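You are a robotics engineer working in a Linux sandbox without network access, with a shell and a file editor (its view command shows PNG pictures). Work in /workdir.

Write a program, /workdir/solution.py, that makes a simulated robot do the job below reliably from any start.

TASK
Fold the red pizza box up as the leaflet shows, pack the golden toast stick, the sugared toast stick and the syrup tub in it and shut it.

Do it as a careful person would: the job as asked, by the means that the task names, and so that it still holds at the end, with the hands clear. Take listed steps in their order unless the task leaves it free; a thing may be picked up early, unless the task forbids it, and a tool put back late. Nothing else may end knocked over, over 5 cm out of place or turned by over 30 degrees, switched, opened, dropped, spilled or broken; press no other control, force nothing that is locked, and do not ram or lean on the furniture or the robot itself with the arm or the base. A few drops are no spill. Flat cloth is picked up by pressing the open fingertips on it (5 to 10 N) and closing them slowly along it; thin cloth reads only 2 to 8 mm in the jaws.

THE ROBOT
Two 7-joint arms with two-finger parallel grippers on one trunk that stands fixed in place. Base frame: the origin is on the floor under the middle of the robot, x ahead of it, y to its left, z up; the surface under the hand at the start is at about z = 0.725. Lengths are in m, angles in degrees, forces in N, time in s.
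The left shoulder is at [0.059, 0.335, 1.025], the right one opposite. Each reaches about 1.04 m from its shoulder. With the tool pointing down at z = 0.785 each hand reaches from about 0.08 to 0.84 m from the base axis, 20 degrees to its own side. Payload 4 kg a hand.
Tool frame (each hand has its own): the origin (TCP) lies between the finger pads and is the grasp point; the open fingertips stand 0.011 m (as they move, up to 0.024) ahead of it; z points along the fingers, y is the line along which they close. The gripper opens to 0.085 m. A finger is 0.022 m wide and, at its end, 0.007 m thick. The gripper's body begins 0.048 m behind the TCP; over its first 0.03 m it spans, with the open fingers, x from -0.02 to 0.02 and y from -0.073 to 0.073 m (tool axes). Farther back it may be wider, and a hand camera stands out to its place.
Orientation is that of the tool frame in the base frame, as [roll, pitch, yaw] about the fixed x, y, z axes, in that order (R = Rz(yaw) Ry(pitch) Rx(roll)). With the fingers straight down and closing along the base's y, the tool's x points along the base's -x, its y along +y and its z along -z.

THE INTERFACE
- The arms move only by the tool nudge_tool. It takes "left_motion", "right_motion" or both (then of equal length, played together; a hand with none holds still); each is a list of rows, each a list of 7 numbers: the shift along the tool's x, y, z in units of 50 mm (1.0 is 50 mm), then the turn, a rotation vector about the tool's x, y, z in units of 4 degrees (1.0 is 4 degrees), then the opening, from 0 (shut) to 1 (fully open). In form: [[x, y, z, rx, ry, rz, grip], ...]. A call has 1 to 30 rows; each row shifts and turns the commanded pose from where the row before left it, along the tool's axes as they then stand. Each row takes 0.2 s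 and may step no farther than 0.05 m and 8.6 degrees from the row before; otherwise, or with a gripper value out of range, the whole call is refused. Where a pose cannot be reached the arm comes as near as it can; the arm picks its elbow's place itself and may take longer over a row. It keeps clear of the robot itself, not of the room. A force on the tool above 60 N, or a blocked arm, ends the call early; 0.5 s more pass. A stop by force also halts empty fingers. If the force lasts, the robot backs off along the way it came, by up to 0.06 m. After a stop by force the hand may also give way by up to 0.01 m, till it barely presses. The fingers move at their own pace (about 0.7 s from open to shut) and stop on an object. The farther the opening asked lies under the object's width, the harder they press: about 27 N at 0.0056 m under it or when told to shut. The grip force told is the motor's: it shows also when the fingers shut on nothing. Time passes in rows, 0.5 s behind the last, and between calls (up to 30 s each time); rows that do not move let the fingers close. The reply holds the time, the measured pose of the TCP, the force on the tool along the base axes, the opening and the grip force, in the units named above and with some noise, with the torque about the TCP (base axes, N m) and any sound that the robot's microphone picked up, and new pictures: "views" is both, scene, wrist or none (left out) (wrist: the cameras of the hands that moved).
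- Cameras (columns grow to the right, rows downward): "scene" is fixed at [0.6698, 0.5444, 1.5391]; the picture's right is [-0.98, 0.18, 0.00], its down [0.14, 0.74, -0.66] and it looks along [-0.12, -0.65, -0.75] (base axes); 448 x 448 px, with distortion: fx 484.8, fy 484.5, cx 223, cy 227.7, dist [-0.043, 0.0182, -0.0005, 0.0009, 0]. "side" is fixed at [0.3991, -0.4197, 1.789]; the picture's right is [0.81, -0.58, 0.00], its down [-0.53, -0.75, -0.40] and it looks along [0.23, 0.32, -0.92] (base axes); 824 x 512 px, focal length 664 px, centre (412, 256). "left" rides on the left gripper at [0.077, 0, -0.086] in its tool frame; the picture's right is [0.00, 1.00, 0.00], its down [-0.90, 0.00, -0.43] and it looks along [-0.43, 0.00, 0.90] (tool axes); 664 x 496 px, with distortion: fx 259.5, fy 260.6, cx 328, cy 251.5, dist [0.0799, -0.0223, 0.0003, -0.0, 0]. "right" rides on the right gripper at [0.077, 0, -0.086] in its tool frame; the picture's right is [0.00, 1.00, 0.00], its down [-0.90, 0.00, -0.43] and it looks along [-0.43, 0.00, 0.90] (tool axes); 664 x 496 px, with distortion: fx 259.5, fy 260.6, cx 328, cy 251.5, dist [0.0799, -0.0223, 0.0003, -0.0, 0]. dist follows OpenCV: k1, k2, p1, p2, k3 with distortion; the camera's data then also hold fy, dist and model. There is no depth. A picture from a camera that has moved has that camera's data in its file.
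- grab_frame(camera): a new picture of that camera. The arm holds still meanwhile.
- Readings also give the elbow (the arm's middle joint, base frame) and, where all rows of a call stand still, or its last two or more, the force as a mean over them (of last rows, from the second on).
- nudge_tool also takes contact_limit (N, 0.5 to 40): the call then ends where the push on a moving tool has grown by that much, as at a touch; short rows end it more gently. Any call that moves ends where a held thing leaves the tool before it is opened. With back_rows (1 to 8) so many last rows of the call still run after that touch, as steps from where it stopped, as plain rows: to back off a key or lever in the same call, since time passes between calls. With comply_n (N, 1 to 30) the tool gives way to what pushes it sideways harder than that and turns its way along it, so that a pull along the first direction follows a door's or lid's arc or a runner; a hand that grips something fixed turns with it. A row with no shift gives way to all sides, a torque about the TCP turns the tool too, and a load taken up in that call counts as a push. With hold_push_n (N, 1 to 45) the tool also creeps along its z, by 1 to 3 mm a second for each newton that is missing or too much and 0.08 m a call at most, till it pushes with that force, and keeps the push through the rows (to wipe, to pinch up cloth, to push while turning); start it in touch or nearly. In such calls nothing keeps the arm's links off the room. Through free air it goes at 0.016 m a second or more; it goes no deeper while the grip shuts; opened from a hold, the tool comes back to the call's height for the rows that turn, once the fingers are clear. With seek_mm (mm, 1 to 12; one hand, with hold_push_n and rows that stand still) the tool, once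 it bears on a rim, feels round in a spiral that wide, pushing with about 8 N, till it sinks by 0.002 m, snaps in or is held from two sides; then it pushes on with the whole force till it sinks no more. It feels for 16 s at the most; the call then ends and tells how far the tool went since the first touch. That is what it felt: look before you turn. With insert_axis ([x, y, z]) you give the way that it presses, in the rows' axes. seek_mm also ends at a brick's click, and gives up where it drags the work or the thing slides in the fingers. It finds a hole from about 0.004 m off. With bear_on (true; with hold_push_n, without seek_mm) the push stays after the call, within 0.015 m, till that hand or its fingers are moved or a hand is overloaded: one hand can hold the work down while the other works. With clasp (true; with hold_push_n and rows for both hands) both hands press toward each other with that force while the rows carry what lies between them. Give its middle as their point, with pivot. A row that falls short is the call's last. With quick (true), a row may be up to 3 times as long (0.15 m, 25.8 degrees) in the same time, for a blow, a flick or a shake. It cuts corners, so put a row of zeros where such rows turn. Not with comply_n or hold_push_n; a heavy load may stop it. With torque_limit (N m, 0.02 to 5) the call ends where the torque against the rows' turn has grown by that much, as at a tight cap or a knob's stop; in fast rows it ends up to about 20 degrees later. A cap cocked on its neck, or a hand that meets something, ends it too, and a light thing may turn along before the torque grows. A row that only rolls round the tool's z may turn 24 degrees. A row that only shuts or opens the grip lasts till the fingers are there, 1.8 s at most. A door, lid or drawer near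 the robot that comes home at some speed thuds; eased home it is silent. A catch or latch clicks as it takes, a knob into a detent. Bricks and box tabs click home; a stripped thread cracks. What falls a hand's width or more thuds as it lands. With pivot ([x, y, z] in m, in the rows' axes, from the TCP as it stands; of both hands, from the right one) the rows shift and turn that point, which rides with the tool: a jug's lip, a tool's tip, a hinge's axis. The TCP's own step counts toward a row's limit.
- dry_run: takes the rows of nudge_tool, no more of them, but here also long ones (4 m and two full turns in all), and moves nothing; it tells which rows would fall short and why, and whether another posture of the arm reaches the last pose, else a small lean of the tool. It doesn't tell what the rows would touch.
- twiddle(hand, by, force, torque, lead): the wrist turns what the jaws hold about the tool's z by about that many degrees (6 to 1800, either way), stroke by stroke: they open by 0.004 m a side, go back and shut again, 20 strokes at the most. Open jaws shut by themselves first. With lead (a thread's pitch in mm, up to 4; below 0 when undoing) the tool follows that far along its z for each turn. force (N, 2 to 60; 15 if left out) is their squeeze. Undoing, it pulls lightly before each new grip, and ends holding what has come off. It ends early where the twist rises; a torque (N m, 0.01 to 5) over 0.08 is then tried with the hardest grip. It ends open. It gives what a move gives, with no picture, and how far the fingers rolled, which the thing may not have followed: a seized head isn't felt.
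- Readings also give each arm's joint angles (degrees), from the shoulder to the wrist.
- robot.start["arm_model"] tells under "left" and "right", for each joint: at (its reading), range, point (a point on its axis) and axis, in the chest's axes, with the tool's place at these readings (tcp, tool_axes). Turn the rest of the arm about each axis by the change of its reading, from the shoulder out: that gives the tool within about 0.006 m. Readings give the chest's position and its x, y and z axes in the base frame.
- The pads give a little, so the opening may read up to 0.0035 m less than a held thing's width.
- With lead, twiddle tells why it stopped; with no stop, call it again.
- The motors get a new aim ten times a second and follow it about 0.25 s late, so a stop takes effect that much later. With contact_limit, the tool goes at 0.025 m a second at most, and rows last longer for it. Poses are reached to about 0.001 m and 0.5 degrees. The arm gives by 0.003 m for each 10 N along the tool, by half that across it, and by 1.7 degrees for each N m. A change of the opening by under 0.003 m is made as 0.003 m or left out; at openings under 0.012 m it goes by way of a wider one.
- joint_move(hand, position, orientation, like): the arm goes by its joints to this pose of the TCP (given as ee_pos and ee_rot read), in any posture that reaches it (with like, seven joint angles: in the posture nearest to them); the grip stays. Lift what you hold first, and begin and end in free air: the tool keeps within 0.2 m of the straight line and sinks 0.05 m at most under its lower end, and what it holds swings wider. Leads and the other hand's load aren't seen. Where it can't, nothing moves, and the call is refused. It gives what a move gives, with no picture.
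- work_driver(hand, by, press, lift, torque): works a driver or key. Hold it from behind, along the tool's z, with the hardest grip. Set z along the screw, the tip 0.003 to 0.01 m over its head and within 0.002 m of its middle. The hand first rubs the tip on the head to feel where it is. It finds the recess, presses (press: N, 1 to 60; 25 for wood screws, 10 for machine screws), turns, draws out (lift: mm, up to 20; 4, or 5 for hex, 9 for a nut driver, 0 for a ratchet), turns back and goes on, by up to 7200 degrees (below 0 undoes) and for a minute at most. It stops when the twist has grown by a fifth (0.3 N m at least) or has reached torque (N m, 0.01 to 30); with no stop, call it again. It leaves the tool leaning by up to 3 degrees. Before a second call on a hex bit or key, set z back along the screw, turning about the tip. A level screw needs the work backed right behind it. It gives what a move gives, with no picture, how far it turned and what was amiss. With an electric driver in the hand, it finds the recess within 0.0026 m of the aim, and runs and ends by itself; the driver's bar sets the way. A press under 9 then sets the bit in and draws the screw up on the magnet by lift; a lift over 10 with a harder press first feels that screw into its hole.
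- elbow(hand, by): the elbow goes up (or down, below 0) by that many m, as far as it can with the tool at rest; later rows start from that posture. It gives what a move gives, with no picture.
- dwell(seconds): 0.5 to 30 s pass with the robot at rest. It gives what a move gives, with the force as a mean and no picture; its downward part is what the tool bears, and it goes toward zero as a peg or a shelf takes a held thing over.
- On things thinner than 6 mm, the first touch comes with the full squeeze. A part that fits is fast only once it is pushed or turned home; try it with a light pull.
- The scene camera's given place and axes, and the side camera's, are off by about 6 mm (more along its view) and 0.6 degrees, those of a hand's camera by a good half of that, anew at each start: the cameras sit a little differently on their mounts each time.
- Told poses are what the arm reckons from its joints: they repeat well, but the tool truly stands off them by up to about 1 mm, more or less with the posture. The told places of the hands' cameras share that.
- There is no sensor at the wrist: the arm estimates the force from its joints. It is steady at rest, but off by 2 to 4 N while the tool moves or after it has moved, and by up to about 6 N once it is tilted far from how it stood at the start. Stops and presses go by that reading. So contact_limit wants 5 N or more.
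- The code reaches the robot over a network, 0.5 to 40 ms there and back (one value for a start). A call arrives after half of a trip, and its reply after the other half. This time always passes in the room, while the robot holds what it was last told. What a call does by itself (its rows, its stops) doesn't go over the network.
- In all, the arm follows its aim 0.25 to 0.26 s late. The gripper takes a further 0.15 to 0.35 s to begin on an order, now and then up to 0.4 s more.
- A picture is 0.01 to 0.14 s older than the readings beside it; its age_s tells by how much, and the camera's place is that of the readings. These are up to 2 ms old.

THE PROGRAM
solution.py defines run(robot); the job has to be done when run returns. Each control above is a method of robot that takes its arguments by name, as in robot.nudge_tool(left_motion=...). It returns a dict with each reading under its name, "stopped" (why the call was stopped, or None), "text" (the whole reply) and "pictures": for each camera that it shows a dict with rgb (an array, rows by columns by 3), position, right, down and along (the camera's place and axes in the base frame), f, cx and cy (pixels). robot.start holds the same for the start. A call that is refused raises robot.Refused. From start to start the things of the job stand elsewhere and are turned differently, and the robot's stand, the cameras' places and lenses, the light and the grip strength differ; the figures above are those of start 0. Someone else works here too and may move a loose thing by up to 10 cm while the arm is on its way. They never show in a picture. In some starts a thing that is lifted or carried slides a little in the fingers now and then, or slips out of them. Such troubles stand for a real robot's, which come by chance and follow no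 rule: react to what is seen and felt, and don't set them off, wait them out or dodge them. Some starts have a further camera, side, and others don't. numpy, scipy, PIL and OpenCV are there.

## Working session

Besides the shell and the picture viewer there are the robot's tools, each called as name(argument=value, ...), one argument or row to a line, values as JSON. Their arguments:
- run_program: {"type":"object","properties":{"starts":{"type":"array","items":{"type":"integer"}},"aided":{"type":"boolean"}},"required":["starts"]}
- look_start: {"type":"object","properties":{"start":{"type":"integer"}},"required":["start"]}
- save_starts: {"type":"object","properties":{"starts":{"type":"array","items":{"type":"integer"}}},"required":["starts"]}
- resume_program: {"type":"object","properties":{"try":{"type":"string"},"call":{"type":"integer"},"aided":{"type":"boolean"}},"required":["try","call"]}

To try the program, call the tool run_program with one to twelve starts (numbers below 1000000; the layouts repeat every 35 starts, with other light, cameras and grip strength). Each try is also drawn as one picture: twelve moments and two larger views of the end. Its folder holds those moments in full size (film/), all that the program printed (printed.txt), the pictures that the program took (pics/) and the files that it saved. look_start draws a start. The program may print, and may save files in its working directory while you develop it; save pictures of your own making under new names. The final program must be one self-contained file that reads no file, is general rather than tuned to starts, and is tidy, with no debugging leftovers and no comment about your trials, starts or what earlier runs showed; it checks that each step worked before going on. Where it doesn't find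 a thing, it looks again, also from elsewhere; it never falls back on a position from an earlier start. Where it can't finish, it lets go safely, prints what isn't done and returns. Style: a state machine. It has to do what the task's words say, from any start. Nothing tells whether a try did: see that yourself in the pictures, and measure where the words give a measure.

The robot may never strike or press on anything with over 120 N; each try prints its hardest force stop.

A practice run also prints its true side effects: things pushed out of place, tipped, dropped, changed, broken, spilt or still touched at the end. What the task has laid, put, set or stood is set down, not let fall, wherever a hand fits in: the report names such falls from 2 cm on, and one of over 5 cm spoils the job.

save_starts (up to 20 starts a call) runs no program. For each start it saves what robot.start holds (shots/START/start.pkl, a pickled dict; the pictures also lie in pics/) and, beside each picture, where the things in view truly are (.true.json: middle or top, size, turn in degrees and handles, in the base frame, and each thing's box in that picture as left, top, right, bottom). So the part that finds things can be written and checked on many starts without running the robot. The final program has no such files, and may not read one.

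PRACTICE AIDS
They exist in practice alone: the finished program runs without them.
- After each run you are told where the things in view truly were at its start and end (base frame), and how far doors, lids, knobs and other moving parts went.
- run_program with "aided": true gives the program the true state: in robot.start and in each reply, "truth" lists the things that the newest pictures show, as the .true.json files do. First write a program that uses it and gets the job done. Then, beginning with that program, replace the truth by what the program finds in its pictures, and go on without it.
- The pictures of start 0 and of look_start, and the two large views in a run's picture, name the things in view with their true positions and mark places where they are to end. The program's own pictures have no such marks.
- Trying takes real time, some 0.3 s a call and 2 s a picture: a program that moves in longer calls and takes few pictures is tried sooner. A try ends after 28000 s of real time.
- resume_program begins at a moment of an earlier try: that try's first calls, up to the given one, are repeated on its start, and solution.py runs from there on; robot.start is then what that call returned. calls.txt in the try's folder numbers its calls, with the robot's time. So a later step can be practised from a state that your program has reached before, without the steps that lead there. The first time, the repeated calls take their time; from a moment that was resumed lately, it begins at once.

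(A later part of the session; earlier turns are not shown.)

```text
truly, at the end (base frame, m): red pizza box middle [0.513, -0.063, 0.726], turned 178.0 degrees; golden toast stick middle [0.562, -0.067, 0.738], turned -94.0 degrees; red pizza box inside top [0.513, -0.065, 0.728], turned 178.0 degrees; sugared toast stick middle [0.519, -0.062, 0.738], turned -92.0 degrees; syrup tub middle [0.475, -0.062, 0.742], turned -35.0 degrees; red pizza box lid middle [0.513, -0.07, 0.778], turned to 92.2 degrees (shut 90.0, open 0.0); red pizza box right lid wing middle [0.443, -0.064, 0.758], turned to 96.0 degrees (shut 90.0, open 0.0); red pizza box wall top middle [0.516, 0.016, 0.778], turned to 86.4 degrees (shut 90.0, open 0.0); red pizza box right side middle [0.437, -0.06, 0.752], turned to 89.2 degrees (shut 90.0, open 0.0); red pizza box right back ear middle [0.462, -0.14, 0.752], turned to 89.4 degrees (shut 90.0, open 0.0); red pizza box lid flap middle [0.516, 0.007, 0.757], turned to 87.5 degrees (shut 90.0, open 0.0); red pizza box right front ear middle [0.469, 0.017, 0.752], turned to 89.6 degrees (shut 90.0, open 0.0); red pizza box back wall middle [0.511, -0.146, 0.752], turned to 87.5 degrees (shut 90.0, open 0.0); red pizza box inner wall middle [0.516, 0.012, 0.753], turned to 92.8 degrees (shut 90.0, open 0.0); red pizza box front wall middle [0.516, 0.019, 0.752], turned to 89.4 degrees (shut 90.0, open 0.0); red pizza box left lid wing middle [0.585, -0.069, 0.758], turned to 91.0 degrees (shut 90.0, open 0.0)
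truly, parts that move: red pizza box right side turns from 90 (shut) to 0 (open) degrees: -0 at the start, -0 to 144.6 on the way, 89.2 at the end; red pizza box right back ear turns from 90 (shut) to 0 (open) degrees: 0 at the start, -23.1 to 160.1 on the way, 89.4 at the end; red pizza box back wall turns from 90 (shut) to 0 (open) degrees: -0 at the start, -1.4 to 90.6 on the way, 87.5 at the end; red pizza box right front ear turns from 90 (shut) to 0 (open) degrees: -0 at the start, -23.1 to 154.7 on the way, 89.6 at the end; red pizza box right lid wing turns from 90 (shut) to 0 (open) degrees: 0 at the start, 0 to 164.2 on the way, 96 at the end; red pizza box front wall turns from 90 (shut) to 0 (open) degrees: -0 at the start, -0.3 to 90.6 on the way, 89.4 at the end; red pizza box lid turns from 90 (shut) to 0 (open) degrees: 0 at the start, -1.8 to 92.2 on the way, 92.2 at the end; red pizza box left back ear turns from 90 (shut) to 0 (open) degrees: 0 at the start, -15.8 to 149.5 on the way, 89.4 at the end
The box is folded, packed and shut.

start 118: the program ran to its end; ended at 718 s after 386 calls; force stops 0; side effects: none; picture: runs/080_start118/film.png
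truly, at the start (base frame, m): red pizza box middle [0.665, -0.09, 0.726], turned 177.0 degrees; golden toast stick middle [0.561, 0.198, 0.743], turned -68.0 degrees; red pizza box inside top [0.665, -0.092, 0.728], turned 177.0 degrees; sugared toast stick middle [0.618, 0.217, 0.743], turned -77.0 degrees; syrup tub middle [0.68, 0.237, 0.747], turned -72.0 degrees; purple straw middle [0.67, 0.35, 0.8], turned 0.0 degrees; red pizza box right back ear middle [0.558, -0.192, 0.726], turned to 0.0 degrees (shut 90.0, open 0.0); serving slate middle [0.623, 0.218, 0.729], turned -72.0 degrees; red pizza box right side middle [0.563, -0.086, 0.726], turned to -0.0 degrees (shut 90.0, open 0.0); red pizza box right lid wing middle [0.564, -0.298, 0.726], turned to 0.0 degrees (shut 90.0, open 0.0); yellow straw middle [0.72, 0.35, 0.8], turned 0.0 degrees; red pizza box back wall middle [0.66, -0.197, 0.726], turned to -0.0 degrees (shut 90.0, open 0.0); red pizza box lid middle [0.656, -0.299, 0.726], turned to 0.0 degrees (shut 90.0, open 0.0); red pizza box right front ear middle [0.568, 0.022, 0.726], turned to -0.0 degrees (shut 90.0, open 0.0); green straw middle [0.77, 0.35, 0.8], turned 0.0 degrees; red pizza box inner wall middle [0.672, 0.074, 0.726], turned to 0.0 degrees (shut 90.0, open 0.0)
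truly, at the end (base frame, m): red pizza box middle [0.513, -0.063, 0.726], turned 178.0 degrees; golden toast stick middle [0.562, -0.067, 0.738], turned -93.0 degrees; red pizza box inside top [0.513, -0.065, 0.728], turned 178.0 degrees; sugared toast stick middle [0.518, -0.062, 0.738], turned -92.0 degrees; syrup tub middle [0.475, -0.064, 0.742], turned 16.0 degrees; red pizza box lid middle [0.513, -0.069, 0.778], turned to 90.4 degrees (shut 90.0, open 0.0); red pizza box right lid wing middle [0.443, -0.064, 0.758], turned to 95.2 degrees (shut 90.0, open 0.0); red pizza box wall top middle [0.515, 0.015, 0.778], turned to 89.3 degrees (shut 90.0, open 0.0); red pizza box right side middle [0.436, -0.061, 0.752], turned to 89.2 degrees (shut 90.0, open 0.0); red pizza box right back ear middle [0.463, -0.141, 0.752], turned to 89.6 degrees (shut 90.0, open 0.0); red pizza box lid flap middle [0.515, 0.008, 0.757], turned to 89.6 degrees (shut 90.0, open 0.0); red pizza box right front ear middle [0.467, 0.016, 0.752], turned to 89.6 degrees (shut 90.0, open 0.0); red pizza box back wall middle [0.511, -0.145, 0.752], turned to 89.5 degrees (shut 90.0, open 0.0); red pizza box inner wall middle [0.515, 0.011, 0.752], turned to 89.9 degrees (shut 90.0, open 0.0); red pizza box front wall middle [0.515, 0.018, 0.752], turned to 89.4 degrees (shut 90.0, open 0.0); red pizza box left lid wing middle [0.584, -0.067, 0.758], turned to 91.2 degrees (shut 90.0, open 0.0)
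truly, parts that move: red pizza box right back ear turns from 90 (shut) to 0 (open) degrees: 0 at the start, -21.8 to 161.1 on the way, 89.6 at the end; red pizza box right side turns from 90 (shut) to 0 (open) degrees: -0 at the start, -0 to 144.1 on the way, 89.2 at the end; red pizza box right lid wing turns from 90 (shut) to 0 (open) degrees: 0 at the start, 0 to 163 on the way, 95.2 at the end; red pizza box back wall turns from 90 (shut) to 0 (open) degrees: -0 at the start, -1.7 to 90.5 on the way, 89.5 at the end; red pizza box lid turns from 90 (shut) to 0 (open) degrees: 0 at the start, -0.6 to 90.4 on the way, 90.4 at the end; red pizza box right front ear turns from 90 (shut) to 0 (open) degrees: -0 at the start, -21.8 to 156.2 on the way, 89.6 at the end; red pizza box inner wall turns from 90 (shut) to 0 (open) degrees: 0 at the start, 0 to 123.3 on the way, 89.9 at the end; red pizza box lid flap turns from 90 (shut) to 0 (open) degrees: 0 at the start, 0 to 103.8 on the way, 89.6 at the end
The box is folded, packed and shut.

start 119: the program ran to its end; ended at 731 s after 389 calls; force stops 0; side effects: none; picture: runs/080_start119/film.png
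truly, at the start (base frame, m): red pizza box middle [0.634, -0.205, 0.726], turned -172.0 degrees; golden toast stick middle [0.731, 0.132, 0.743], turned 104.0 degrees; red pizza box inside top [0.634, -0.207, 0.728], turned -172.0 degrees; sugared toast stick middle [0.672, 0.121, 0.743], turned 95.0 degrees; syrup tub middle [0.608, 0.11, 0.747], turned 100.0 degrees; purple straw middle [0.62, 0.25, 0.8], turned 0.0 degrees; yellow straw middle [0.67, 0.25, 0.8], turned 0.0 degrees; green straw middle [0.72, 0.25, 0.8], turned 0.0 degrees; red pizza box right side middle [0.533, -0.22, 0.726], turned to -0.0 degrees (shut 90.0, open 0.0); purple straw cap middle [0.605, 0.32, 0.735], turned -90.0 degrees; straw holder middle [0.67, 0.25, 0.741], turned 0.0 degrees; red pizza box right back ear middle [0.548, -0.325, 0.726], turned to 0.0 degrees (shut 90.0, open 0.0); serving slate middle [0.667, 0.12, 0.729], turned 100.0 degrees; red pizza box right front ear middle [0.518, -0.113, 0.726], turned to -0.0 degrees (shut 90.0, open 0.0); green straw cap middle [0.67, 0.32, 0.735], turned -90.0 degrees; purple beaker lid middle [0.575, 0.405, 0.735], turned -90.0 degrees
truly, at the end (base frame, m): red pizza box middle [0.515, -0.067, 0.726], turned 177.0 degrees; golden toast stick middle [0.564, -0.073, 0.738], turned 86.0 degrees; red pizza box inside top [0.515, -0.069, 0.728], turned 177.0 degrees; sugared toast stick middle [0.521, -0.067, 0.738], turned 87.0 degrees; syrup tub middle [0.477, -0.066, 0.742], turned -173.0 degrees; red pizza box lid middle [0.514, -0.074, 0.777], turned to 92.5 degrees (shut 90.0, open 0.0); red pizza box right lid wing middle [0.445, -0.068, 0.758], turned to 96.3 degrees (shut 90.0, open 0.0); red pizza box wall top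 middle [0.518, 0.011, 0.778], turned to 89.1 degrees (shut 90.0, open 0.0); red pizza box right side middle [0.438, -0.064, 0.752], turned to 89.3 degrees (shut 90.0, open 0.0); red pizza box right back ear middle [0.463, -0.143, 0.752], turned to 89.4 degrees (shut 90.0, open 0.0); red pizza box lid flap middle [0.518, 0.003, 0.756], turned to 87.2 degrees (shut 90.0, open 0.0); red pizza box right front ear middle [0.471, 0.013, 0.752], turned to 89.6 degrees (shut 90.0, open 0.0); purple straw middle [0.62, 0.25, 0.8], turned 0.0 degrees; red pizza box back wall middle [0.511, -0.15, 0.752], turned to 87.8 degrees (shut 90.0, open 0.0); red pizza box inner wall middle [0.518, 0.007, 0.752], turned to 90.1 degrees (shut 90.0, open 0.0); red pizza box front wall middle [0.518, 0.015, 0.752], turned to 89.4 degrees (shut 90.0, open 0.0)
truly, parts that move: red pizza box right side turns from 90 (shut) to 0 (open) degrees: -0 at the start, -0 to 144.1 on the way, 89.3 at the end; red pizza box right back ear turns from 90 (shut) to 0 (open) degrees: 0 at the start, -21.7 to 163.7 on the way, 89.4 at the end; red pizza box right front ear turns from 90 (shut) to 0 (open) degrees: -0 at the start, -21.7 to 154.1 on the way, 89.6 at the end; red pizza box front wall turns from 90 (shut) to 0 (open) degrees: -0 at the start, -0.2 to 90.6 on the way, 89.4 at the end; red pizza box back wall turns from 90 (shut) to 0 (open) degrees: -0 at the start, -1.6 to 90.6 on the way, 87.8 at the end; red pizza box left side turns from 90 (shut) to 0 (open) degrees: -0 at the start, -0 to 141.3 on the way, 89.4 at the end; red pizza box left back ear turns from 90 (shut) to 0 (open) degrees: 0 at the start, -13.9 to 147.5 on the way, 89.5 at the end; red pizza box wall top turns from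 90 (shut) to 0 (open) degrees: -0 at the start, -0 to 90.7 on the way, 89.1 at the end
The box is folded, packed and shut.

start 120: the program ran to its end; ended at 726 s after 391 calls; force stops 0; side effects: none; picture: runs/080_start120/film.png
truly, at the start (base frame, m): red pizza box middle [0.663, -0.115, 0.726], turned 159.0 degrees; golden toast stick middle [0.63, 0.149, 0.743], turned 111.0 degrees; red pizza box inside top [0.663, -0.116, 0.728], turned 159.0 degrees; sugared toast stick middle [0.573, 0.132, 0.743], turned 102.0 degrees; syrup tub middle [0.51, 0.113, 0.747], turned 107.0 degrees; purple straw middle [0.62, 0.3, 0.8], turned 0.0 degrees; yellow straw middle [0.67, 0.3, 0.8], turned 0.0 degrees; red pizza box right back ear middle [0.529, -0.177, 0.726], turned to 0.0 degrees (shut 90.0, open 0.0); red pizza box right lid wing middle [0.5, -0.279, 0.726], turned to 0.0 degrees (shut 90.0, open 0.0); green straw middle [0.72, 0.3, 0.8], turned 0.0 degrees; purple straw cap middle [0.605, 0.37, 0.735], turned -90.0 degrees; serving slate middle [0.568, 0.13, 0.729], turned 107.0 degrees; red pizza box back wall middle [0.624, -0.214, 0.726], turned to -0.0 degrees (shut 90.0, open 0.0); red pizza box lid middle [0.587, -0.309, 0.726], turned to 0.0 degrees (shut 90.0, open 0.0); straw holder middle [0.67, 0.3, 0.741], turned 0.0 degrees; red pizza box right side middle [0.568, -0.077, 0.726], turned to -0.0 degrees (shut 90.0, open 0.0)
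truly, at the end (base frame, m): red pizza box middle [0.513, -0.088, 0.726], turned 179.0 degrees; golden toast stick middle [0.562, -0.09, 0.738], turned 88.0 degrees; red pizza box inside top [0.513, -0.09, 0.728], turned 179.0 degrees; sugared toast stick middle [0.518, -0.087, 0.738], turned 89.0 degrees; syrup tub middle [0.476, -0.087, 0.742], turned -164.0 degrees; red pizza box lid middle [0.513, -0.095, 0.777], turned to 92.4 degrees (shut 90.0, open 0.0); red pizza box right lid wing middle [0.444, -0.09, 0.758], turned to 97.5 degrees (shut 90.0, open 0.0); red pizza box wall top middle [0.515, -0.01, 0.778], turned to 88.9 degrees (shut 90.0, open 0.0); red pizza box right side middle [0.437, -0.087, 0.752], turned to 89.3 degrees (shut 90.0, open 0.0); red pizza box right back ear middle [0.464, -0.166, 0.752], turned to 89.4 degrees (shut 90.0, open 0.0); red pizza box lid flap middle [0.515, -0.018, 0.756], turned to 87.3 degrees (shut 90.0, open 0.0); red pizza box back wall middle [0.512, -0.171, 0.752], turned to 87.9 degrees (shut 90.0, open 0.0); red pizza box right front ear middle [0.468, -0.009, 0.752], turned to 89.6 degrees (shut 90.0, open 0.0); red pizza box inner wall middle [0.515, -0.013, 0.752], turned to 90.3 degrees (shut 90.0, open 0.0); red pizza box front wall middle [0.515, -0.006, 0.752], turned to 89.4 degrees (shut 90.0, open 0.0); red pizza box left lid wing middle [0.586, -0.093, 0.757], turned to 89.4 degrees (shut 90.0, open 0.0)
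truly, parts that move: red pizza box right back ear turns from 90 (shut) to 0 (open) degrees: 0 at the start, -26.3 to 157.4 on the way, 89.4 at the end; red pizza box right lid wing turns from 90 (shut) to 0 (open) degrees: 0 at the start, 0 to 166.8 on the way, 97.5 at the end; red pizza box back wall turns from 90 (shut) to 0 (open) degrees: -0 at the start, -1.3 to 90.5 on the way, 87.9 at the end; red pizza box lid turns from 90 (shut) to 0 (open) degrees: 0 at the start, -0.6 to 92.4 on the way, 92.4 at the end; red pizza box right side turns from 90 (shut) to 0 (open) degrees: -0 at the start, -0 to 145.7 on the way, 89.3 at the end; red pizza box lid flap turns from 90 (shut) to 0 (open) degrees: 0 at the start, 0 to 105.8 on the way, 87.3 at the end; red pizza box left back ear turns from 90 (shut) to 0 (open) degrees: 0 at the start, -11.6 to 152.5 on the way, 89.5 at the end; red pizza box left side turns from 90 (shut) to 0 (open) degrees: -0 at the start, -0 to 140.2 on the way, 89.4 at the end
The box is folded, packed and shut.

start 121: the program ran to its end; ended at 736 s after 389 calls; force stops 0; side effects: none; picture: runs/080_start121/film.png
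truly, at the start (base frame, m): red pizza box middle [0.574, -0.139, 0.726], turned 116.0 degrees; golden toast stick middle [0.626, 0.146, 0.743], turned 92.0 degrees; red pizza box inside top [0.572, -0.14, 0.728], turned 116.0 degrees; sugared toast stick middle [0.566, 0.148, 0.743], turned 83.0 degrees; syrup tub middle [0.501, 0.15, 0.747], turned 88.0 degrees; purple straw middle [0.62, 0.3, 0.8], turned 0.0 degrees; yellow straw middle [0.67, 0.3, 0.8], turned 0.0 degrees; serving slate middle [0.561, 0.148, 0.729], turned 88.0 degrees; green straw middle [0.72, 0.3, 0.8], turned 0.0 degrees; straw holder middle [0.67, 0.3, 0.741], turned 0.0 degrees; purple straw cap middle [0.605, 0.37, 0.735], turned -90.0 degrees; red pizza box left back ear middle [0.522, -0.277, 0.726], turned to 0.0 degrees (shut 90.0, open 0.0); red pizza box back wall middle [0.477, -0.185, 0.726], turned to -0.0 degrees (shut 90.0, open 0.0); red pizza box left lid wing middle [0.422, -0.314, 0.726], turned to 0.0 degrees (shut 90.0, open 0.0); red pizza box lid middle [0.385, -0.229, 0.726], turned to 0.0 degrees (shut 90.0, open 0.0); green straw cap middle [0.67, 0.37, 0.735], turned -90.0 degrees
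truly, at the end (base frame, m): red pizza box middle [0.513, -0.065, 0.726], turned 179.0 degrees; golden toast stick middle [0.561, -0.069, 0.738], turned 88.0 degrees; red pizza box inside top [0.513, -0.066, 0.728], turned 179.0 degrees; sugared toast stick middle [0.518, -0.063, 0.738], turned 89.0 degrees; syrup tub middle [0.476, -0.064, 0.742], turned 177.0 degrees; red pizza box lid middle [0.513, -0.072, 0.778], turned to 92.2 degrees (shut 90.0, open 0.0); red pizza box right lid wing middle [0.443, -0.067, 0.758], turned to 95.6 degrees (shut 90.0, open 0.0); red pizza box wall top middle [0.515, 0.014, 0.778], turned to 87.1 degrees (shut 90.0, open 0.0); red pizza box right side middle [0.436, -0.063, 0.752], turned to 89.2 degrees (shut 90.0, open 0.0); red pizza box right back ear middle [0.464, -0.142, 0.752], turned to 89.4 degrees (shut 90.0, open 0.0); red pizza box lid flap middle [0.514, 0.006, 0.757], turned to 87.4 degrees (shut 90.0, open 0.0); red pizza box right front ear middle [0.467, 0.015, 0.752], turned to 89.6 degrees (shut 90.0, open 0.0); red pizza box back wall middle [0.512, -0.147, 0.752], turned to 87.6 degrees (shut 90.0, open 0.0); red pizza box inner wall middle [0.514, 0.01, 0.753], turned to 92.1 degrees (shut 90.0, open 0.0); red pizza box front wall middle [0.515, 0.017, 0.752], turned to 89.4 degrees (shut 90.0, open 0.0); red pizza box left lid wing middle [0.585, -0.07, 0.758], turned to 91.4 degrees (shut 90.0, open 0.0)
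truly, parts that move: red pizza box left back ear turns from 90 (shut) to 0 (open) degrees: 0 at the start, -16.9 to 149 on the way, 89.5 at the end; red pizza box back wall turns from 90 (shut) to 0 (open) degrees: -0 at the start, -1.4 to 90.5 on the way, 87.6 at the end; red pizza box left lid wing turns from 90 (shut) to 0 (open) degrees: 0 at the start, 0 to 164 on the way, 91.4 at the end; red pizza box lid turns from 90 (shut) to 0 (open) degrees: 0 at the start, -0.6 to 92.2 on the way, 92.2 at the end; red pizza box left side turns from 90 (shut) to 0 (open) degrees: -0 at the start, -0 to 142.3 on the way, 89.7 at the end; red pizza box right lid wing turns from 90 (shut) to 0 (open) degrees: 0 at the start, 0 to 163.4 on the way, 95.6 at the end; red pizza box right back ear turns from 90 (shut) to 0 (open) degrees: 0 at the start, -24.1 to 160.5 on the way, 89.4 at the end; red pizza box lid flap turns from 90 (shut) to 0 (open) degrees: 0 at the start, 0 to 104.8 on the way, 87.4 at the end
The box is folded, packed and shut.

start 122: the program ran to its end; ended at 735 s after 385 calls; force stops 0; side effects: none; picture: runs/080_start122/film.png
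truly, at the start (base frame, m): red pizza box middle [0.614, -0.132, 0.726], turned 98.0 degrees; golden toast stick middle [0.646, 0.162, 0.743], turned 145.0 degrees; red pizza box inside top [0.612, -0.133, 0.728], turned 98.0 degrees; sugared toast stick middle [0.608, 0.115, 0.743], turned 136.0 degrees; syrup tub middle [0.568, 0.064, 0.747], turned 141.0 degrees; purple straw middle [0.62, 0.3, 0.8], turned 0.0 degrees; red pizza box left back ear middle [0.522, -0.248, 0.726], turned to 0.0 degrees (shut 90.0, open 0.0); yellow straw middle [0.67, 0.3, 0.8], turned 0.0 degrees; red pizza box back wall middle [0.508, -0.147, 0.726], turned to -0.0 degrees (shut 90.0, open 0.0); red pizza box left lid wing middle [0.416, -0.252, 0.726], turned to 0.0 degrees (shut 90.0, open 0.0); red pizza box lid middle [0.407, -0.161, 0.726], turned to 0.0 degrees (shut 90.0, open 0.0); red pizza box left side middle [0.628, -0.234, 0.726], turned to -0.0 degrees (shut 90.0, open 0.0); green straw middle [0.72, 0.3, 0.8], turned 0.0 degrees; red pizza box right back ear middle [0.494, -0.046, 0.726], turned to 0.0 degrees (shut 90.0, open 0.0); red pizza box right lid wing middle [0.391, -0.071, 0.726], turned to 0.0 degrees (shut 90.0, open 0.0); serving slate middle [0.605, 0.111, 0.729], turned 141.0 degrees
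truly, at the end (base frame, m): red pizza box middle [0.511, -0.108, 0.726], turned 179.0 degrees; golden toast stick middle [0.559, -0.112, 0.738], turned 88.0 degrees; red pizza box inside top [0.511, -0.11, 0.728], turned 179.0 degrees; sugared toast stick middle [0.515, -0.11, 0.738], turned 89.0 degrees; syrup tub middle [0.471, -0.11, 0.742], turned -128.0 degrees; red pizza box lid middle [0.511, -0.115, 0.778], turned to 91.9 degrees (shut 90.0, open 0.0); red pizza box right lid wing middle [0.441, -0.111, 0.758], turned to 96.1 degrees (shut 90.0, open 0.0); red pizza box wall top middle [0.513, -0.03, 0.778], turned to 89.1 degrees (shut 90.0, open 0.0); red pizza box right side middle [0.434, -0.107, 0.752], turned to 89.2 degrees (shut 90.0, open 0.0); red pizza box right back ear middle [0.461, -0.186, 0.752], turned to 89.5 degrees (shut 90.0, open 0.0); red pizza box lid flap middle [0.512, -0.038, 0.757], turned to 87.8 degrees (shut 90.0, open 0.0); red pizza box back wall middle [0.51, -0.191, 0.752], turned to 88.0 degrees (shut 90.0, open 0.0); red pizza box right front ear middle [0.465, -0.029, 0.752], turned to 89.6 degrees (shut 90.0, open 0.0); red pizza box inner wall middle [0.513, -0.034, 0.752], turned to 90.1 degrees (shut 90.0, open 0.0); red pizza box front wall middle [0.513, -0.027, 0.752], turned to 89.4 degrees (shut 90.0, open 0.0); red pizza box left lid wing middle [0.583, -0.113, 0.758], turned to 90.4 degrees (shut 90.0, open 0.0)
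truly, parts that move: red pizza box left back ear turns from 90 (shut) to 0 (open) degrees: 0 at the start, -22.8 to 147.2 on the way, 89.5 at the end; red pizza box back wall turns from 90 (shut) to 0 (open) degrees: -0 at the start, -1.4 to 90.6 on the way, 88 at the end; red pizza box left lid wing turns from 90 (shut) to 0 (open) degrees: 0 at the start, 0 to 165.3 on the way, 90.4 at the end; red pizza box lid turns from 90 (shut) to 0 (open) degrees: 0 at the start, -0.6 to 91.9 on the way, 91.9 at the end; red pizza box left side turns from 90 (shut) to 0 (open) degrees: -0 at the start, -0 to 144.5 on the way, 89.3 at the end; red pizza box right back ear turns from 90 (shut) to 0 (open) degrees: 0 at the start, -21.4 to 165.4 on the way, 89.5 at the end; red pizza box right lid wing turns from 90 (shut) to 0 (open) degrees: 0 at the start, 0 to 164.5 on the way, 96.1 at the end; red pizza box lid flap turns from 90 (shut) to 0 (open) degrees: 0 at the start, 0 to 105.9 on the way, 87.8 at the end
The box is folded, packed and shut.

start 123: the program ran to its end; ended at 720 s after 386 calls; force stops 0; side effects: none; picture: runs/080_start123/film.png
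truly, at the start (base frame, m): red pizza box middle [0.514, -0.193, 0.726], turned -152.0 degrees; golden toast stick middle [0.539, 0.106, 0.743], turned -84.0 degrees; red pizza box inside top [0.515, -0.195, 0.728], turned -152.0 degrees; sugared toast stick middle [0.599, 0.108, 0.743], turned -93.0 degrees; syrup tub middle [0.664, 0.111, 0.747], turned -88.0 degrees; purple straw middle [0.57, 0.25, 0.8], turned 0.0 degrees; yellow straw middle [0.62, 0.25, 0.8], turned 0.0 degrees; red pizza box right side middle [0.424, -0.242, 0.726], turned to -0.0 degrees (shut 90.0, open 0.0); red pizza box right back ear middle [0.475, -0.336, 0.726], turned to 0.0 degrees (shut 90.0, open 0.0); red pizza box back wall middle [0.565, -0.288, 0.726], turned to -0.0 degrees (shut 90.0, open 0.0); serving slate middle [0.604, 0.108, 0.729], turned -88.0 degrees; red pizza box inner wall middle [0.436, -0.048, 0.726], turned to 0.0 degrees (shut 90.0, open 0.0); green straw middle [0.67, 0.25, 0.8], turned 0.0 degrees; red pizza box wall top middle [0.449, -0.073, 0.726], turned to -0.0 degrees (shut 90.0, open 0.0); red pizza box right front ear middle [0.373, -0.147, 0.726], turned to -0.0 degrees (shut 90.0, open 0.0); red pizza box right lid wing middle [0.534, -0.424, 0.726], turned to 0.0 degrees (shut 90.0, open 0.0)
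truly, at the end (base frame, m): red pizza box middle [0.516, -0.092, 0.726], turned 178.0 degrees; golden toast stick middle [0.566, -0.095, 0.738], turned -93.0 degrees; red pizza box inside top [0.516, -0.094, 0.728], turned 178.0 degrees; sugared toast stick middle [0.522, -0.091, 0.738], turned -92.0 degrees; syrup tub middle [0.479, -0.091, 0.742], turned 1.0 degrees; red pizza box lid middle [0.516, -0.098, 0.777], turned to 92.1 degrees (shut 90.0, open 0.0); purple straw middle [0.57, 0.25, 0.8], turned 0.0 degrees; red pizza box right lid wing middle [0.447, -0.093, 0.758], turned to 96.2 degrees (shut 90.0, open 0.0); red pizza box wall top middle [0.52, -0.013, 0.778], turned to 87.7 degrees (shut 90.0, open 0.0); red pizza box right side middle [0.44, -0.089, 0.752], turned to 89.3 degrees (shut 90.0, open 0.0); red pizza box right back ear middle [0.465, -0.168, 0.752], turned to 89.5 degrees (shut 90.0, open 0.0); red pizza box lid flap middle [0.519, -0.021, 0.756], turned to 87.7 degrees (shut 90.0, open 0.0); red pizza box back wall middle [0.513, -0.174, 0.752], turned to 88.2 degrees (shut 90.0, open 0.0); red pizza box right front ear middle [0.472, -0.012, 0.752], turned to 89.6 degrees (shut 90.0, open 0.0); red pizza box inner wall middle [0.519, -0.017, 0.753], turned to 91.5 degrees (shut 90.0, open 0.0); yellow straw middle [0.62, 0.25, 0.8], turned 0.0 degrees
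truly, parts that move: red pizza box right side turns from 90 (shut) to 0 (open) degrees: -0 at the start, -0 to 145.3 on the way, 89.3 at the end; red pizza box right back ear turns from 90 (shut) to 0 (open) degrees: 0 at the start, -25.2 to 159.7 on the way, 89.5 at the end; red pizza box back wall turns from 90 (shut) to 0 (open) degrees: -0 at the start, -1.5 to 90.6 on the way, 88.2 at the end; red pizza box inner wall turns from 90 (shut) to 0 (open) degrees: 0 at the start, 0 to 123.4 on the way, 91.5 at the end; red pizza box wall top turns from 90 (shut) to 0 (open) degrees: -0 at the start, -0 to 89.2 on the way, 87.7 at the end; red pizza box right front ear turns from 90 (shut) to 0 (open) degrees: -0 at the start, -25.2 to 154 on the way, 89.6 at the end; red pizza box right lid wing turns from 90 (shut) to 0 (open) degrees: 0 at the start, 0 to 164.5 on the way, 96.2 at the end; red pizza box front wall turns from 90 (shut) to 0 (open) degrees: -0 at the start, -0.1 to 90.6 on the way, 89.4 at the end
The box is folded, packed and shut.
```

View /workdir/runs/080_start112/film.png

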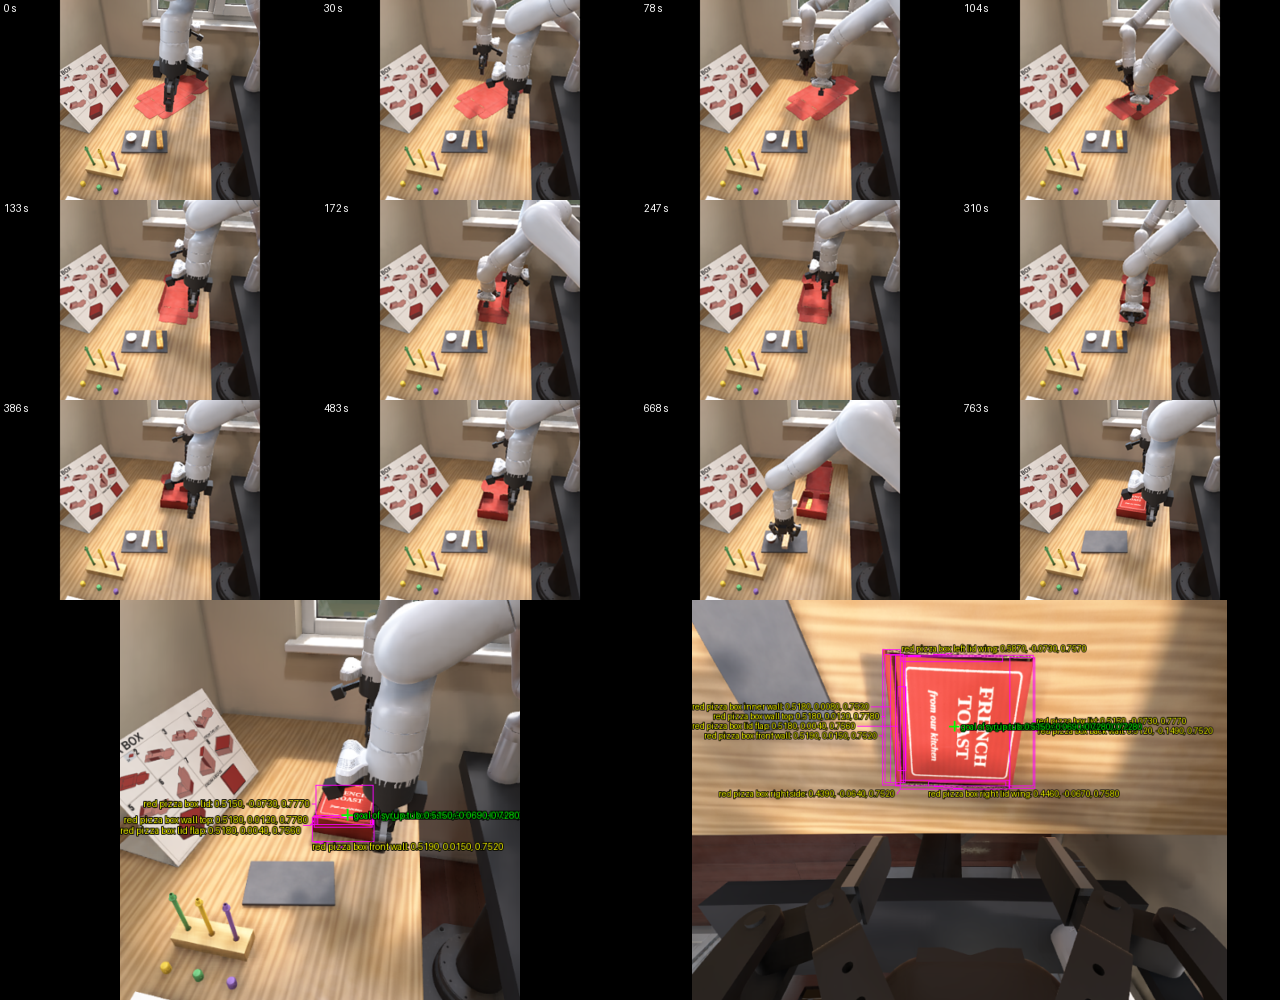

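```bash
cd /workdir; for s in 112 113 114 115 116 117 118 119 120 121 122 123; do echo "== $s"; cat runs/080_start$s/printed.txt | head -20; done; ls runs/080_start112; head -5 runs/080_start112/calls.txt
```

```text
== 112
The box is folded, packed and shut.
== 113
The box is folded, packed and shut.
== 114
The box is folded, packed and shut.
== 115
The box is folded, packed and shut.
== 116
The box is folded, packed and shut.
== 117
The box is folded, packed and shut.
== 118
The box is folded, packed and shut.
== 119
The box is folded, packed and shut.
== 120
The box is folded, packed and shut.
== 121
The box is folded, packed and shut.
== 122
The box is folded, packed and shut.
== 123
The box is folded, packed and shut.
calls.txt
film
film.png
pics
printed.txt
solution.py
1 1.2 s nudge_tool
2 1.3 s grab_frame
3 2.0 s nudge_tool
4 2.0 s grab_frame
5 2.7 s nudge_tool
```

run_program(
  starts=[124,125,126,127,128,129,130,131,132,133,134,143],
  aided=false,
)

```text
start 124: the program ran to its end; ended at 744 s after 405 calls; force stops 0; side effects: none; picture: runs/081_start124/film.png
truly, at the start (base frame, m): red pizza box middle [0.569, -0.146, 0.726], turned 144.0 degrees; golden toast stick middle [0.663, 0.168, 0.743], turned 96.0 degrees; red pizza box inside top [0.568, -0.147, 0.728], turned 144.0 degrees; sugared toast stick middle [0.603, 0.166, 0.743], turned 87.0 degrees; syrup tub middle [0.538, 0.163, 0.747], turned 92.0 degrees; red pizza box left back ear middle [0.588, -0.292, 0.726], turned to 0.0 degrees (shut 90.0, open 0.0); red pizza box back wall middle [0.505, -0.232, 0.726], turned to -0.0 degrees (shut 90.0, open 0.0); red pizza box left lid wing middle [0.517, -0.371, 0.726], turned to 0.0 degrees (shut 90.0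, open 0.0); red pizza box left side middle [0.651, -0.206, 0.726], turned to -0.0 degrees (shut 90.0, open 0.0); red pizza box lid middle [0.445, -0.314, 0.726], turned to 0.0 degrees (shut 90.0, open 0.0); purple straw middle [0.62, 0.3, 0.8], turned 0.0 degrees; red pizza box right back ear middle [0.424, -0.171, 0.726], turned to 0.0 degrees (shut 90.0, open 0.0); yellow straw middle [0.67, 0.3, 0.8], turned 0.0 degrees; red pizza box right lid wing middle [0.369, -0.262, 0.726], turned to 0.0 degrees (shut 90.0, open 0.0); red pizza box right side middle [0.487, -0.085, 0.726], turned to -0.0 degrees (shut 90.0, open 0.0); red pizza box lid flap middle [0.387, -0.392, 0.726], turned to 0.0 degrees (shut 90.0, open 0.0)
truly, at the end (base frame, m): red pizza box middle [0.511, -0.068, 0.726], turned 178.0 degrees; golden toast stick middle [0.56, -0.071, 0.738], turned 88.0 degrees; red pizza box inside top [0.511, -0.069, 0.728], turned 178.0 degrees; sugared toast stick middle [0.517, -0.068, 0.738], turned 89.0 degrees; syrup tub middle [0.474, -0.068, 0.742], turned -179.0 degrees; red pizza box lid middle [0.511, -0.074, 0.777], turned to 91.7 degrees (shut 90.0, open 0.0); red pizza box right lid wing middle [0.442, -0.069, 0.758], turned to 96.7 degrees (shut 90.0, open 0.0); red pizza box wall top middle [0.513, 0.011, 0.778], turned to 88.4 degrees (shut 90.0, open 0.0); red pizza box right side middle [0.435, -0.066, 0.752], turned to 89.2 degrees (shut 90.0, open 0.0); red pizza box right back ear middle [0.461, -0.145, 0.752], turned to 89.5 degrees (shut 90.0, open 0.0); red pizza box lid flap middle [0.513, 0.003, 0.756], turned to 88.1 degrees (shut 90.0, open 0.0); red pizza box right front ear middle [0.466, 0.012, 0.752], turned to 89.6 degrees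 (shut 90.0, open 0.0); red pizza box back wall middle [0.509, -0.15, 0.752], turned to 88.3 degrees (shut 90.0, open 0.0); red pizza box inner wall middle [0.513, 0.007, 0.752], turned to 90.8 degrees (shut 90.0, open 0.0); red pizza box front wall middle [0.513, 0.014, 0.752], turned to 89.4 degrees (shut 90.0, open 0.0); red pizza box left lid wing middle [0.583, -0.073, 0.758], turned to 91.4 degrees (shut 90.0, open 0.0)
truly, parts that move: red pizza box left back ear turns from 90 (shut) to 0 (open) degrees: 0 at the start, -18.1 to 148.4 on the way, 89.5 at the end; red pizza box back wall turns from 90 (shut) to 0 (open) degrees: -0 at the start, -1.6 to 90.6 on the way, 88.3 at the end; red pizza box left lid wing turns from 90 (shut) to 0 (open) degrees: 0 at the start, 0 to 164.6 on the way, 91.4 at the end; red pizza box left side turns from 90 (shut) to 0 (open) degrees: -0 at the start, -0 to 142.8 on the way, 89.5 at the end; red pizza box lid turns from 90 (shut) to 0 (open) degrees: 0 at the start, -1.1 to 91.7 on the way, 91.7 at the end; red pizza box right back ear turns from 90 (shut) to 0 (open) degrees: 0 at the start, -22.3 to 162 on the way, 89.5 at the end; red pizza box right lid wing turns from 90 (shut) to 0 (open) degrees: 0 at the start, 0 to 165.4 on the way, 96.7 at the end; red pizza box right side turns from 90 (shut) to 0 (open) degrees: -0 at the start, -0 to 144.3 on the way, 89.2 at the end
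pack: the sugared toast stick is not where it was
The box is folded, packed and shut.

start 125: the program ran to its end; ended at 727 s after 390 calls; force stops 0; side effects: none; picture: runs/081_start125/film.png
truly, at the start (base frame, m): red pizza box middle [0.58, -0.239, 0.726], turned 128.0 degrees; golden toast stick middle [0.562, 0.051, 0.743], turned -97.0 degrees; red pizza box inside top [0.578, -0.24, 0.728], turned 128.0 degrees; sugared toast stick middle [0.621, 0.039, 0.743], turned -106.0 degrees; syrup tub middle [0.685, 0.027, 0.747], turned -101.0 degrees; red pizza box left lid wing middle [0.469, -0.443, 0.726], turned to 0.0 degrees (shut 90.0, open 0.0); red pizza box left back ear middle [0.559, -0.385, 0.726], turned to 0.0 degrees (shut 90.0, open 0.0); purple straw middle [0.67, 0.2, 0.8], turned 0.0 degrees; red pizza box lid middle [0.415, -0.369, 0.726], turned to 0.0 degrees (shut 90.0, open 0.0); red pizza box back wall middle [0.495, -0.306, 0.726], turned to -0.0 degrees (shut 90.0, open 0.0); serving slate middle [0.626, 0.038, 0.729], turned -101.0 degrees; red pizza box lid flap middle [0.339, -0.429, 0.726], turned to 0.0 degrees (shut 90.0, open 0.0); red pizza box right lid wing middle [0.356, -0.299, 0.726], turned to 0.0 degrees (shut 90.0, open 0.0); red pizza box left side middle [0.643, -0.32, 0.726], turned to -0.0 degrees (shut 90.0, open 0.0); yellow straw middle [0.72, 0.2, 0.8], turned 0.0 degrees; red pizza box right back ear middle [0.433, -0.225, 0.726], turned to 0.0 degrees (shut 90.0, open 0.0)
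truly, at the end (base frame, m): red pizza box middle [0.512, -0.142, 0.726], turned 178.0 degrees; golden toast stick middle [0.56, -0.145, 0.738], turned -93.0 degrees; red pizza box inside top [0.512, -0.144, 0.728], turned 178.0 degrees; sugared toast stick middle [0.516, -0.142, 0.738], turned -92.0 degrees; syrup tub middle [0.473, -0.142, 0.742], turned -13.0 degrees; red pizza box lid middle [0.512, -0.149, 0.777], turned to 92.8 degrees (shut 90.0, open 0.0); red pizza box right lid wing middle [0.442, -0.144, 0.757], turned to 95.5 degrees (shut 90.0, open 0.0); red pizza box wall top middle [0.514, -0.064, 0.778], turned to 89.5 degrees (shut 90.0, open 0.0); red pizza box right side middle [0.435, -0.14, 0.752], turned to 89.3 degrees (shut 90.0, open 0.0); red pizza box right back ear middle [0.461, -0.219, 0.752], turned to 89.4 degrees (shut 90.0, open 0.0); red pizza box lid flap middle [0.514, -0.072, 0.756], turned to 86.9 degrees (shut 90.0, open 0.0); red pizza box right front ear middle [0.467, -0.062, 0.752], turned to 89.6 degrees (shut 90.0, open 0.0); red pizza box back wall middle [0.51, -0.225, 0.752], turned to 87.6 degrees (shut 90.0, open 0.0); red pizza box inner wall middle [0.514, -0.068, 0.752], turned to 89.7 degrees (shut 90.0, open 0.0); red pizza box front wall middle [0.515, -0.06, 0.752], turned to 89.4 degrees (shut 90.0, open 0.0); red pizza box left lid wing middle [0.584, -0.148, 0.757], turned to 91.1 degrees (shut 90.0, open 0.0)
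truly, parts that move: red pizza box left lid wing turns from 90 (shut) to 0 (open) degrees: 0 at the start, 0 to 162.6 on the way, 91.1 at the end; red pizza box left back ear turns from 90 (shut) to 0 (open) degrees: 0 at the start, -15.6 to 148.7 on the way, 89.4 at the end; red pizza box lid turns from 90 (shut) to 0 (open) degrees: 0 at the start, -0.9 to 92.8 on the way, 92.8 at the end; red pizza box back wall turns from 90 (shut) to 0 (open) degrees: -0 at the start, -1.3 to 90.5 on the way, 87.6 at the end; red pizza box lid flap turns from 90 (shut) to 0 (open) degrees: 0 at the start, 0 to 104.2 on the way, 86.9 at the end; red pizza box right lid wing turns from 90 (shut) to 0 (open) degrees: 0 at the start, 0 to 163.5 on the way, 95.5 at the end; red pizza box left side turns from 90 (shut) to 0 (open) degrees: -0 at the start, -0 to 141.9 on the way, 89.6 at the end; red pizza box right back ear turns from 90 (shut) to 0 (open) degrees: 0 at the start, -22.1 to 160.5 on the way, 89.4 at the end
The box is folded, packed and shut.

start 126: the program ran to its end; ended at 729 s after 387 calls; force stops 0; side effects: none; picture: runs/081_start126/film.png
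truly, at the start (base frame, m): red pizza box middle [0.499, -0.097, 0.726], turned 119.0 degrees; golden toast stick middle [0.517, 0.152, 0.743], turned 81.0 degrees; red pizza box inside top [0.497, -0.098, 0.728], turned 119.0 degrees; sugared toast stick middle [0.459, 0.165, 0.743], turned 72.0 degrees; syrup tub middle [0.395, 0.179, 0.747], turned 77.0 degrees; purple straw middle [0.57, 0.35, 0.8], turned 0.0 degrees; yellow straw middle [0.62, 0.35, 0.8], turned 0.0 degrees; red pizza box back wall middle [0.404, -0.148, 0.726], turned to -0.0 degrees (shut 90.0, open 0.0); green straw middle [0.67, 0.35, 0.8], turned 0.0 degrees; red pizza box right side middle [0.45, -0.007, 0.726], turned to -0.0 degrees (shut 90.0, open 0.0); red pizza box right back ear middle [0.356, -0.059, 0.726], turned to 0.0 degrees (shut 90.0, open 0.0); serving slate middle [0.454, 0.166, 0.729], turned 77.0 degrees; red pizza box left side middle [0.547, -0.187, 0.726], turned to -0.0 degrees (shut 90.0, open 0.0); red pizza box left back ear middle [0.454, -0.238, 0.726], turned to 0.0 degrees (shut 90.0, open 0.0); red pizza box front wall middle [0.593, -0.046, 0.726], turned to -0.0 degrees (shut 90.0, open 0.0); red pizza box lid middle [0.315, -0.197, 0.726], turned to 0.0 degrees (shut 90.0, open 0.0)
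truly, at the end (base frame, m): red pizza box middle [0.514, -0.063, 0.726], turned 178.0 degrees; golden toast stick middle [0.564, -0.065, 0.738], turned 88.0 degrees; red pizza box inside top [0.514, -0.065, 0.728], turned 178.0 degrees; sugared toast stick middle [0.52, -0.062, 0.738], turned 89.0 degrees; syrup tub middle [0.477, -0.063, 0.742], turned 167.0 degrees; red pizza box lid middle [0.514, -0.07, 0.778], turned to 92.4 degrees (shut 90.0, open 0.0); red pizza box right lid wing middle [0.444, -0.065, 0.758], turned to 96.1 degrees (shut 90.0, open 0.0); red pizza box wall top middle [0.516, 0.016, 0.778], turned to 89.1 degrees (shut 90.0, open 0.0); red pizza box right side middle [0.438, -0.061, 0.752], turned to 89.3 degrees (shut 90.0, open 0.0); serving slate middle [0.454, 0.166, 0.729], turned 77.0 degrees; purple straw middle [0.57, 0.35, 0.8], turned 0.0 degrees; red pizza box right back ear middle [0.464, -0.14, 0.752], turned to 89.4 degrees (shut 90.0, open 0.0); red pizza box lid flap middle [0.516, 0.007, 0.757], turned to 87.2 degrees (shut 90.0, open 0.0); red pizza box right front ear middle [0.469, 0.017, 0.752], turned to 89.6 degrees (shut 90.0, open 0.0); red pizza box back wall middle [0.512, -0.145, 0.752], turned to 87.5 degrees (shut 90.0, open 0.0); red pizza box inner wall middle [0.516, 0.012, 0.752], turned to 90.1 degrees (shut 90.0, open 0.0)
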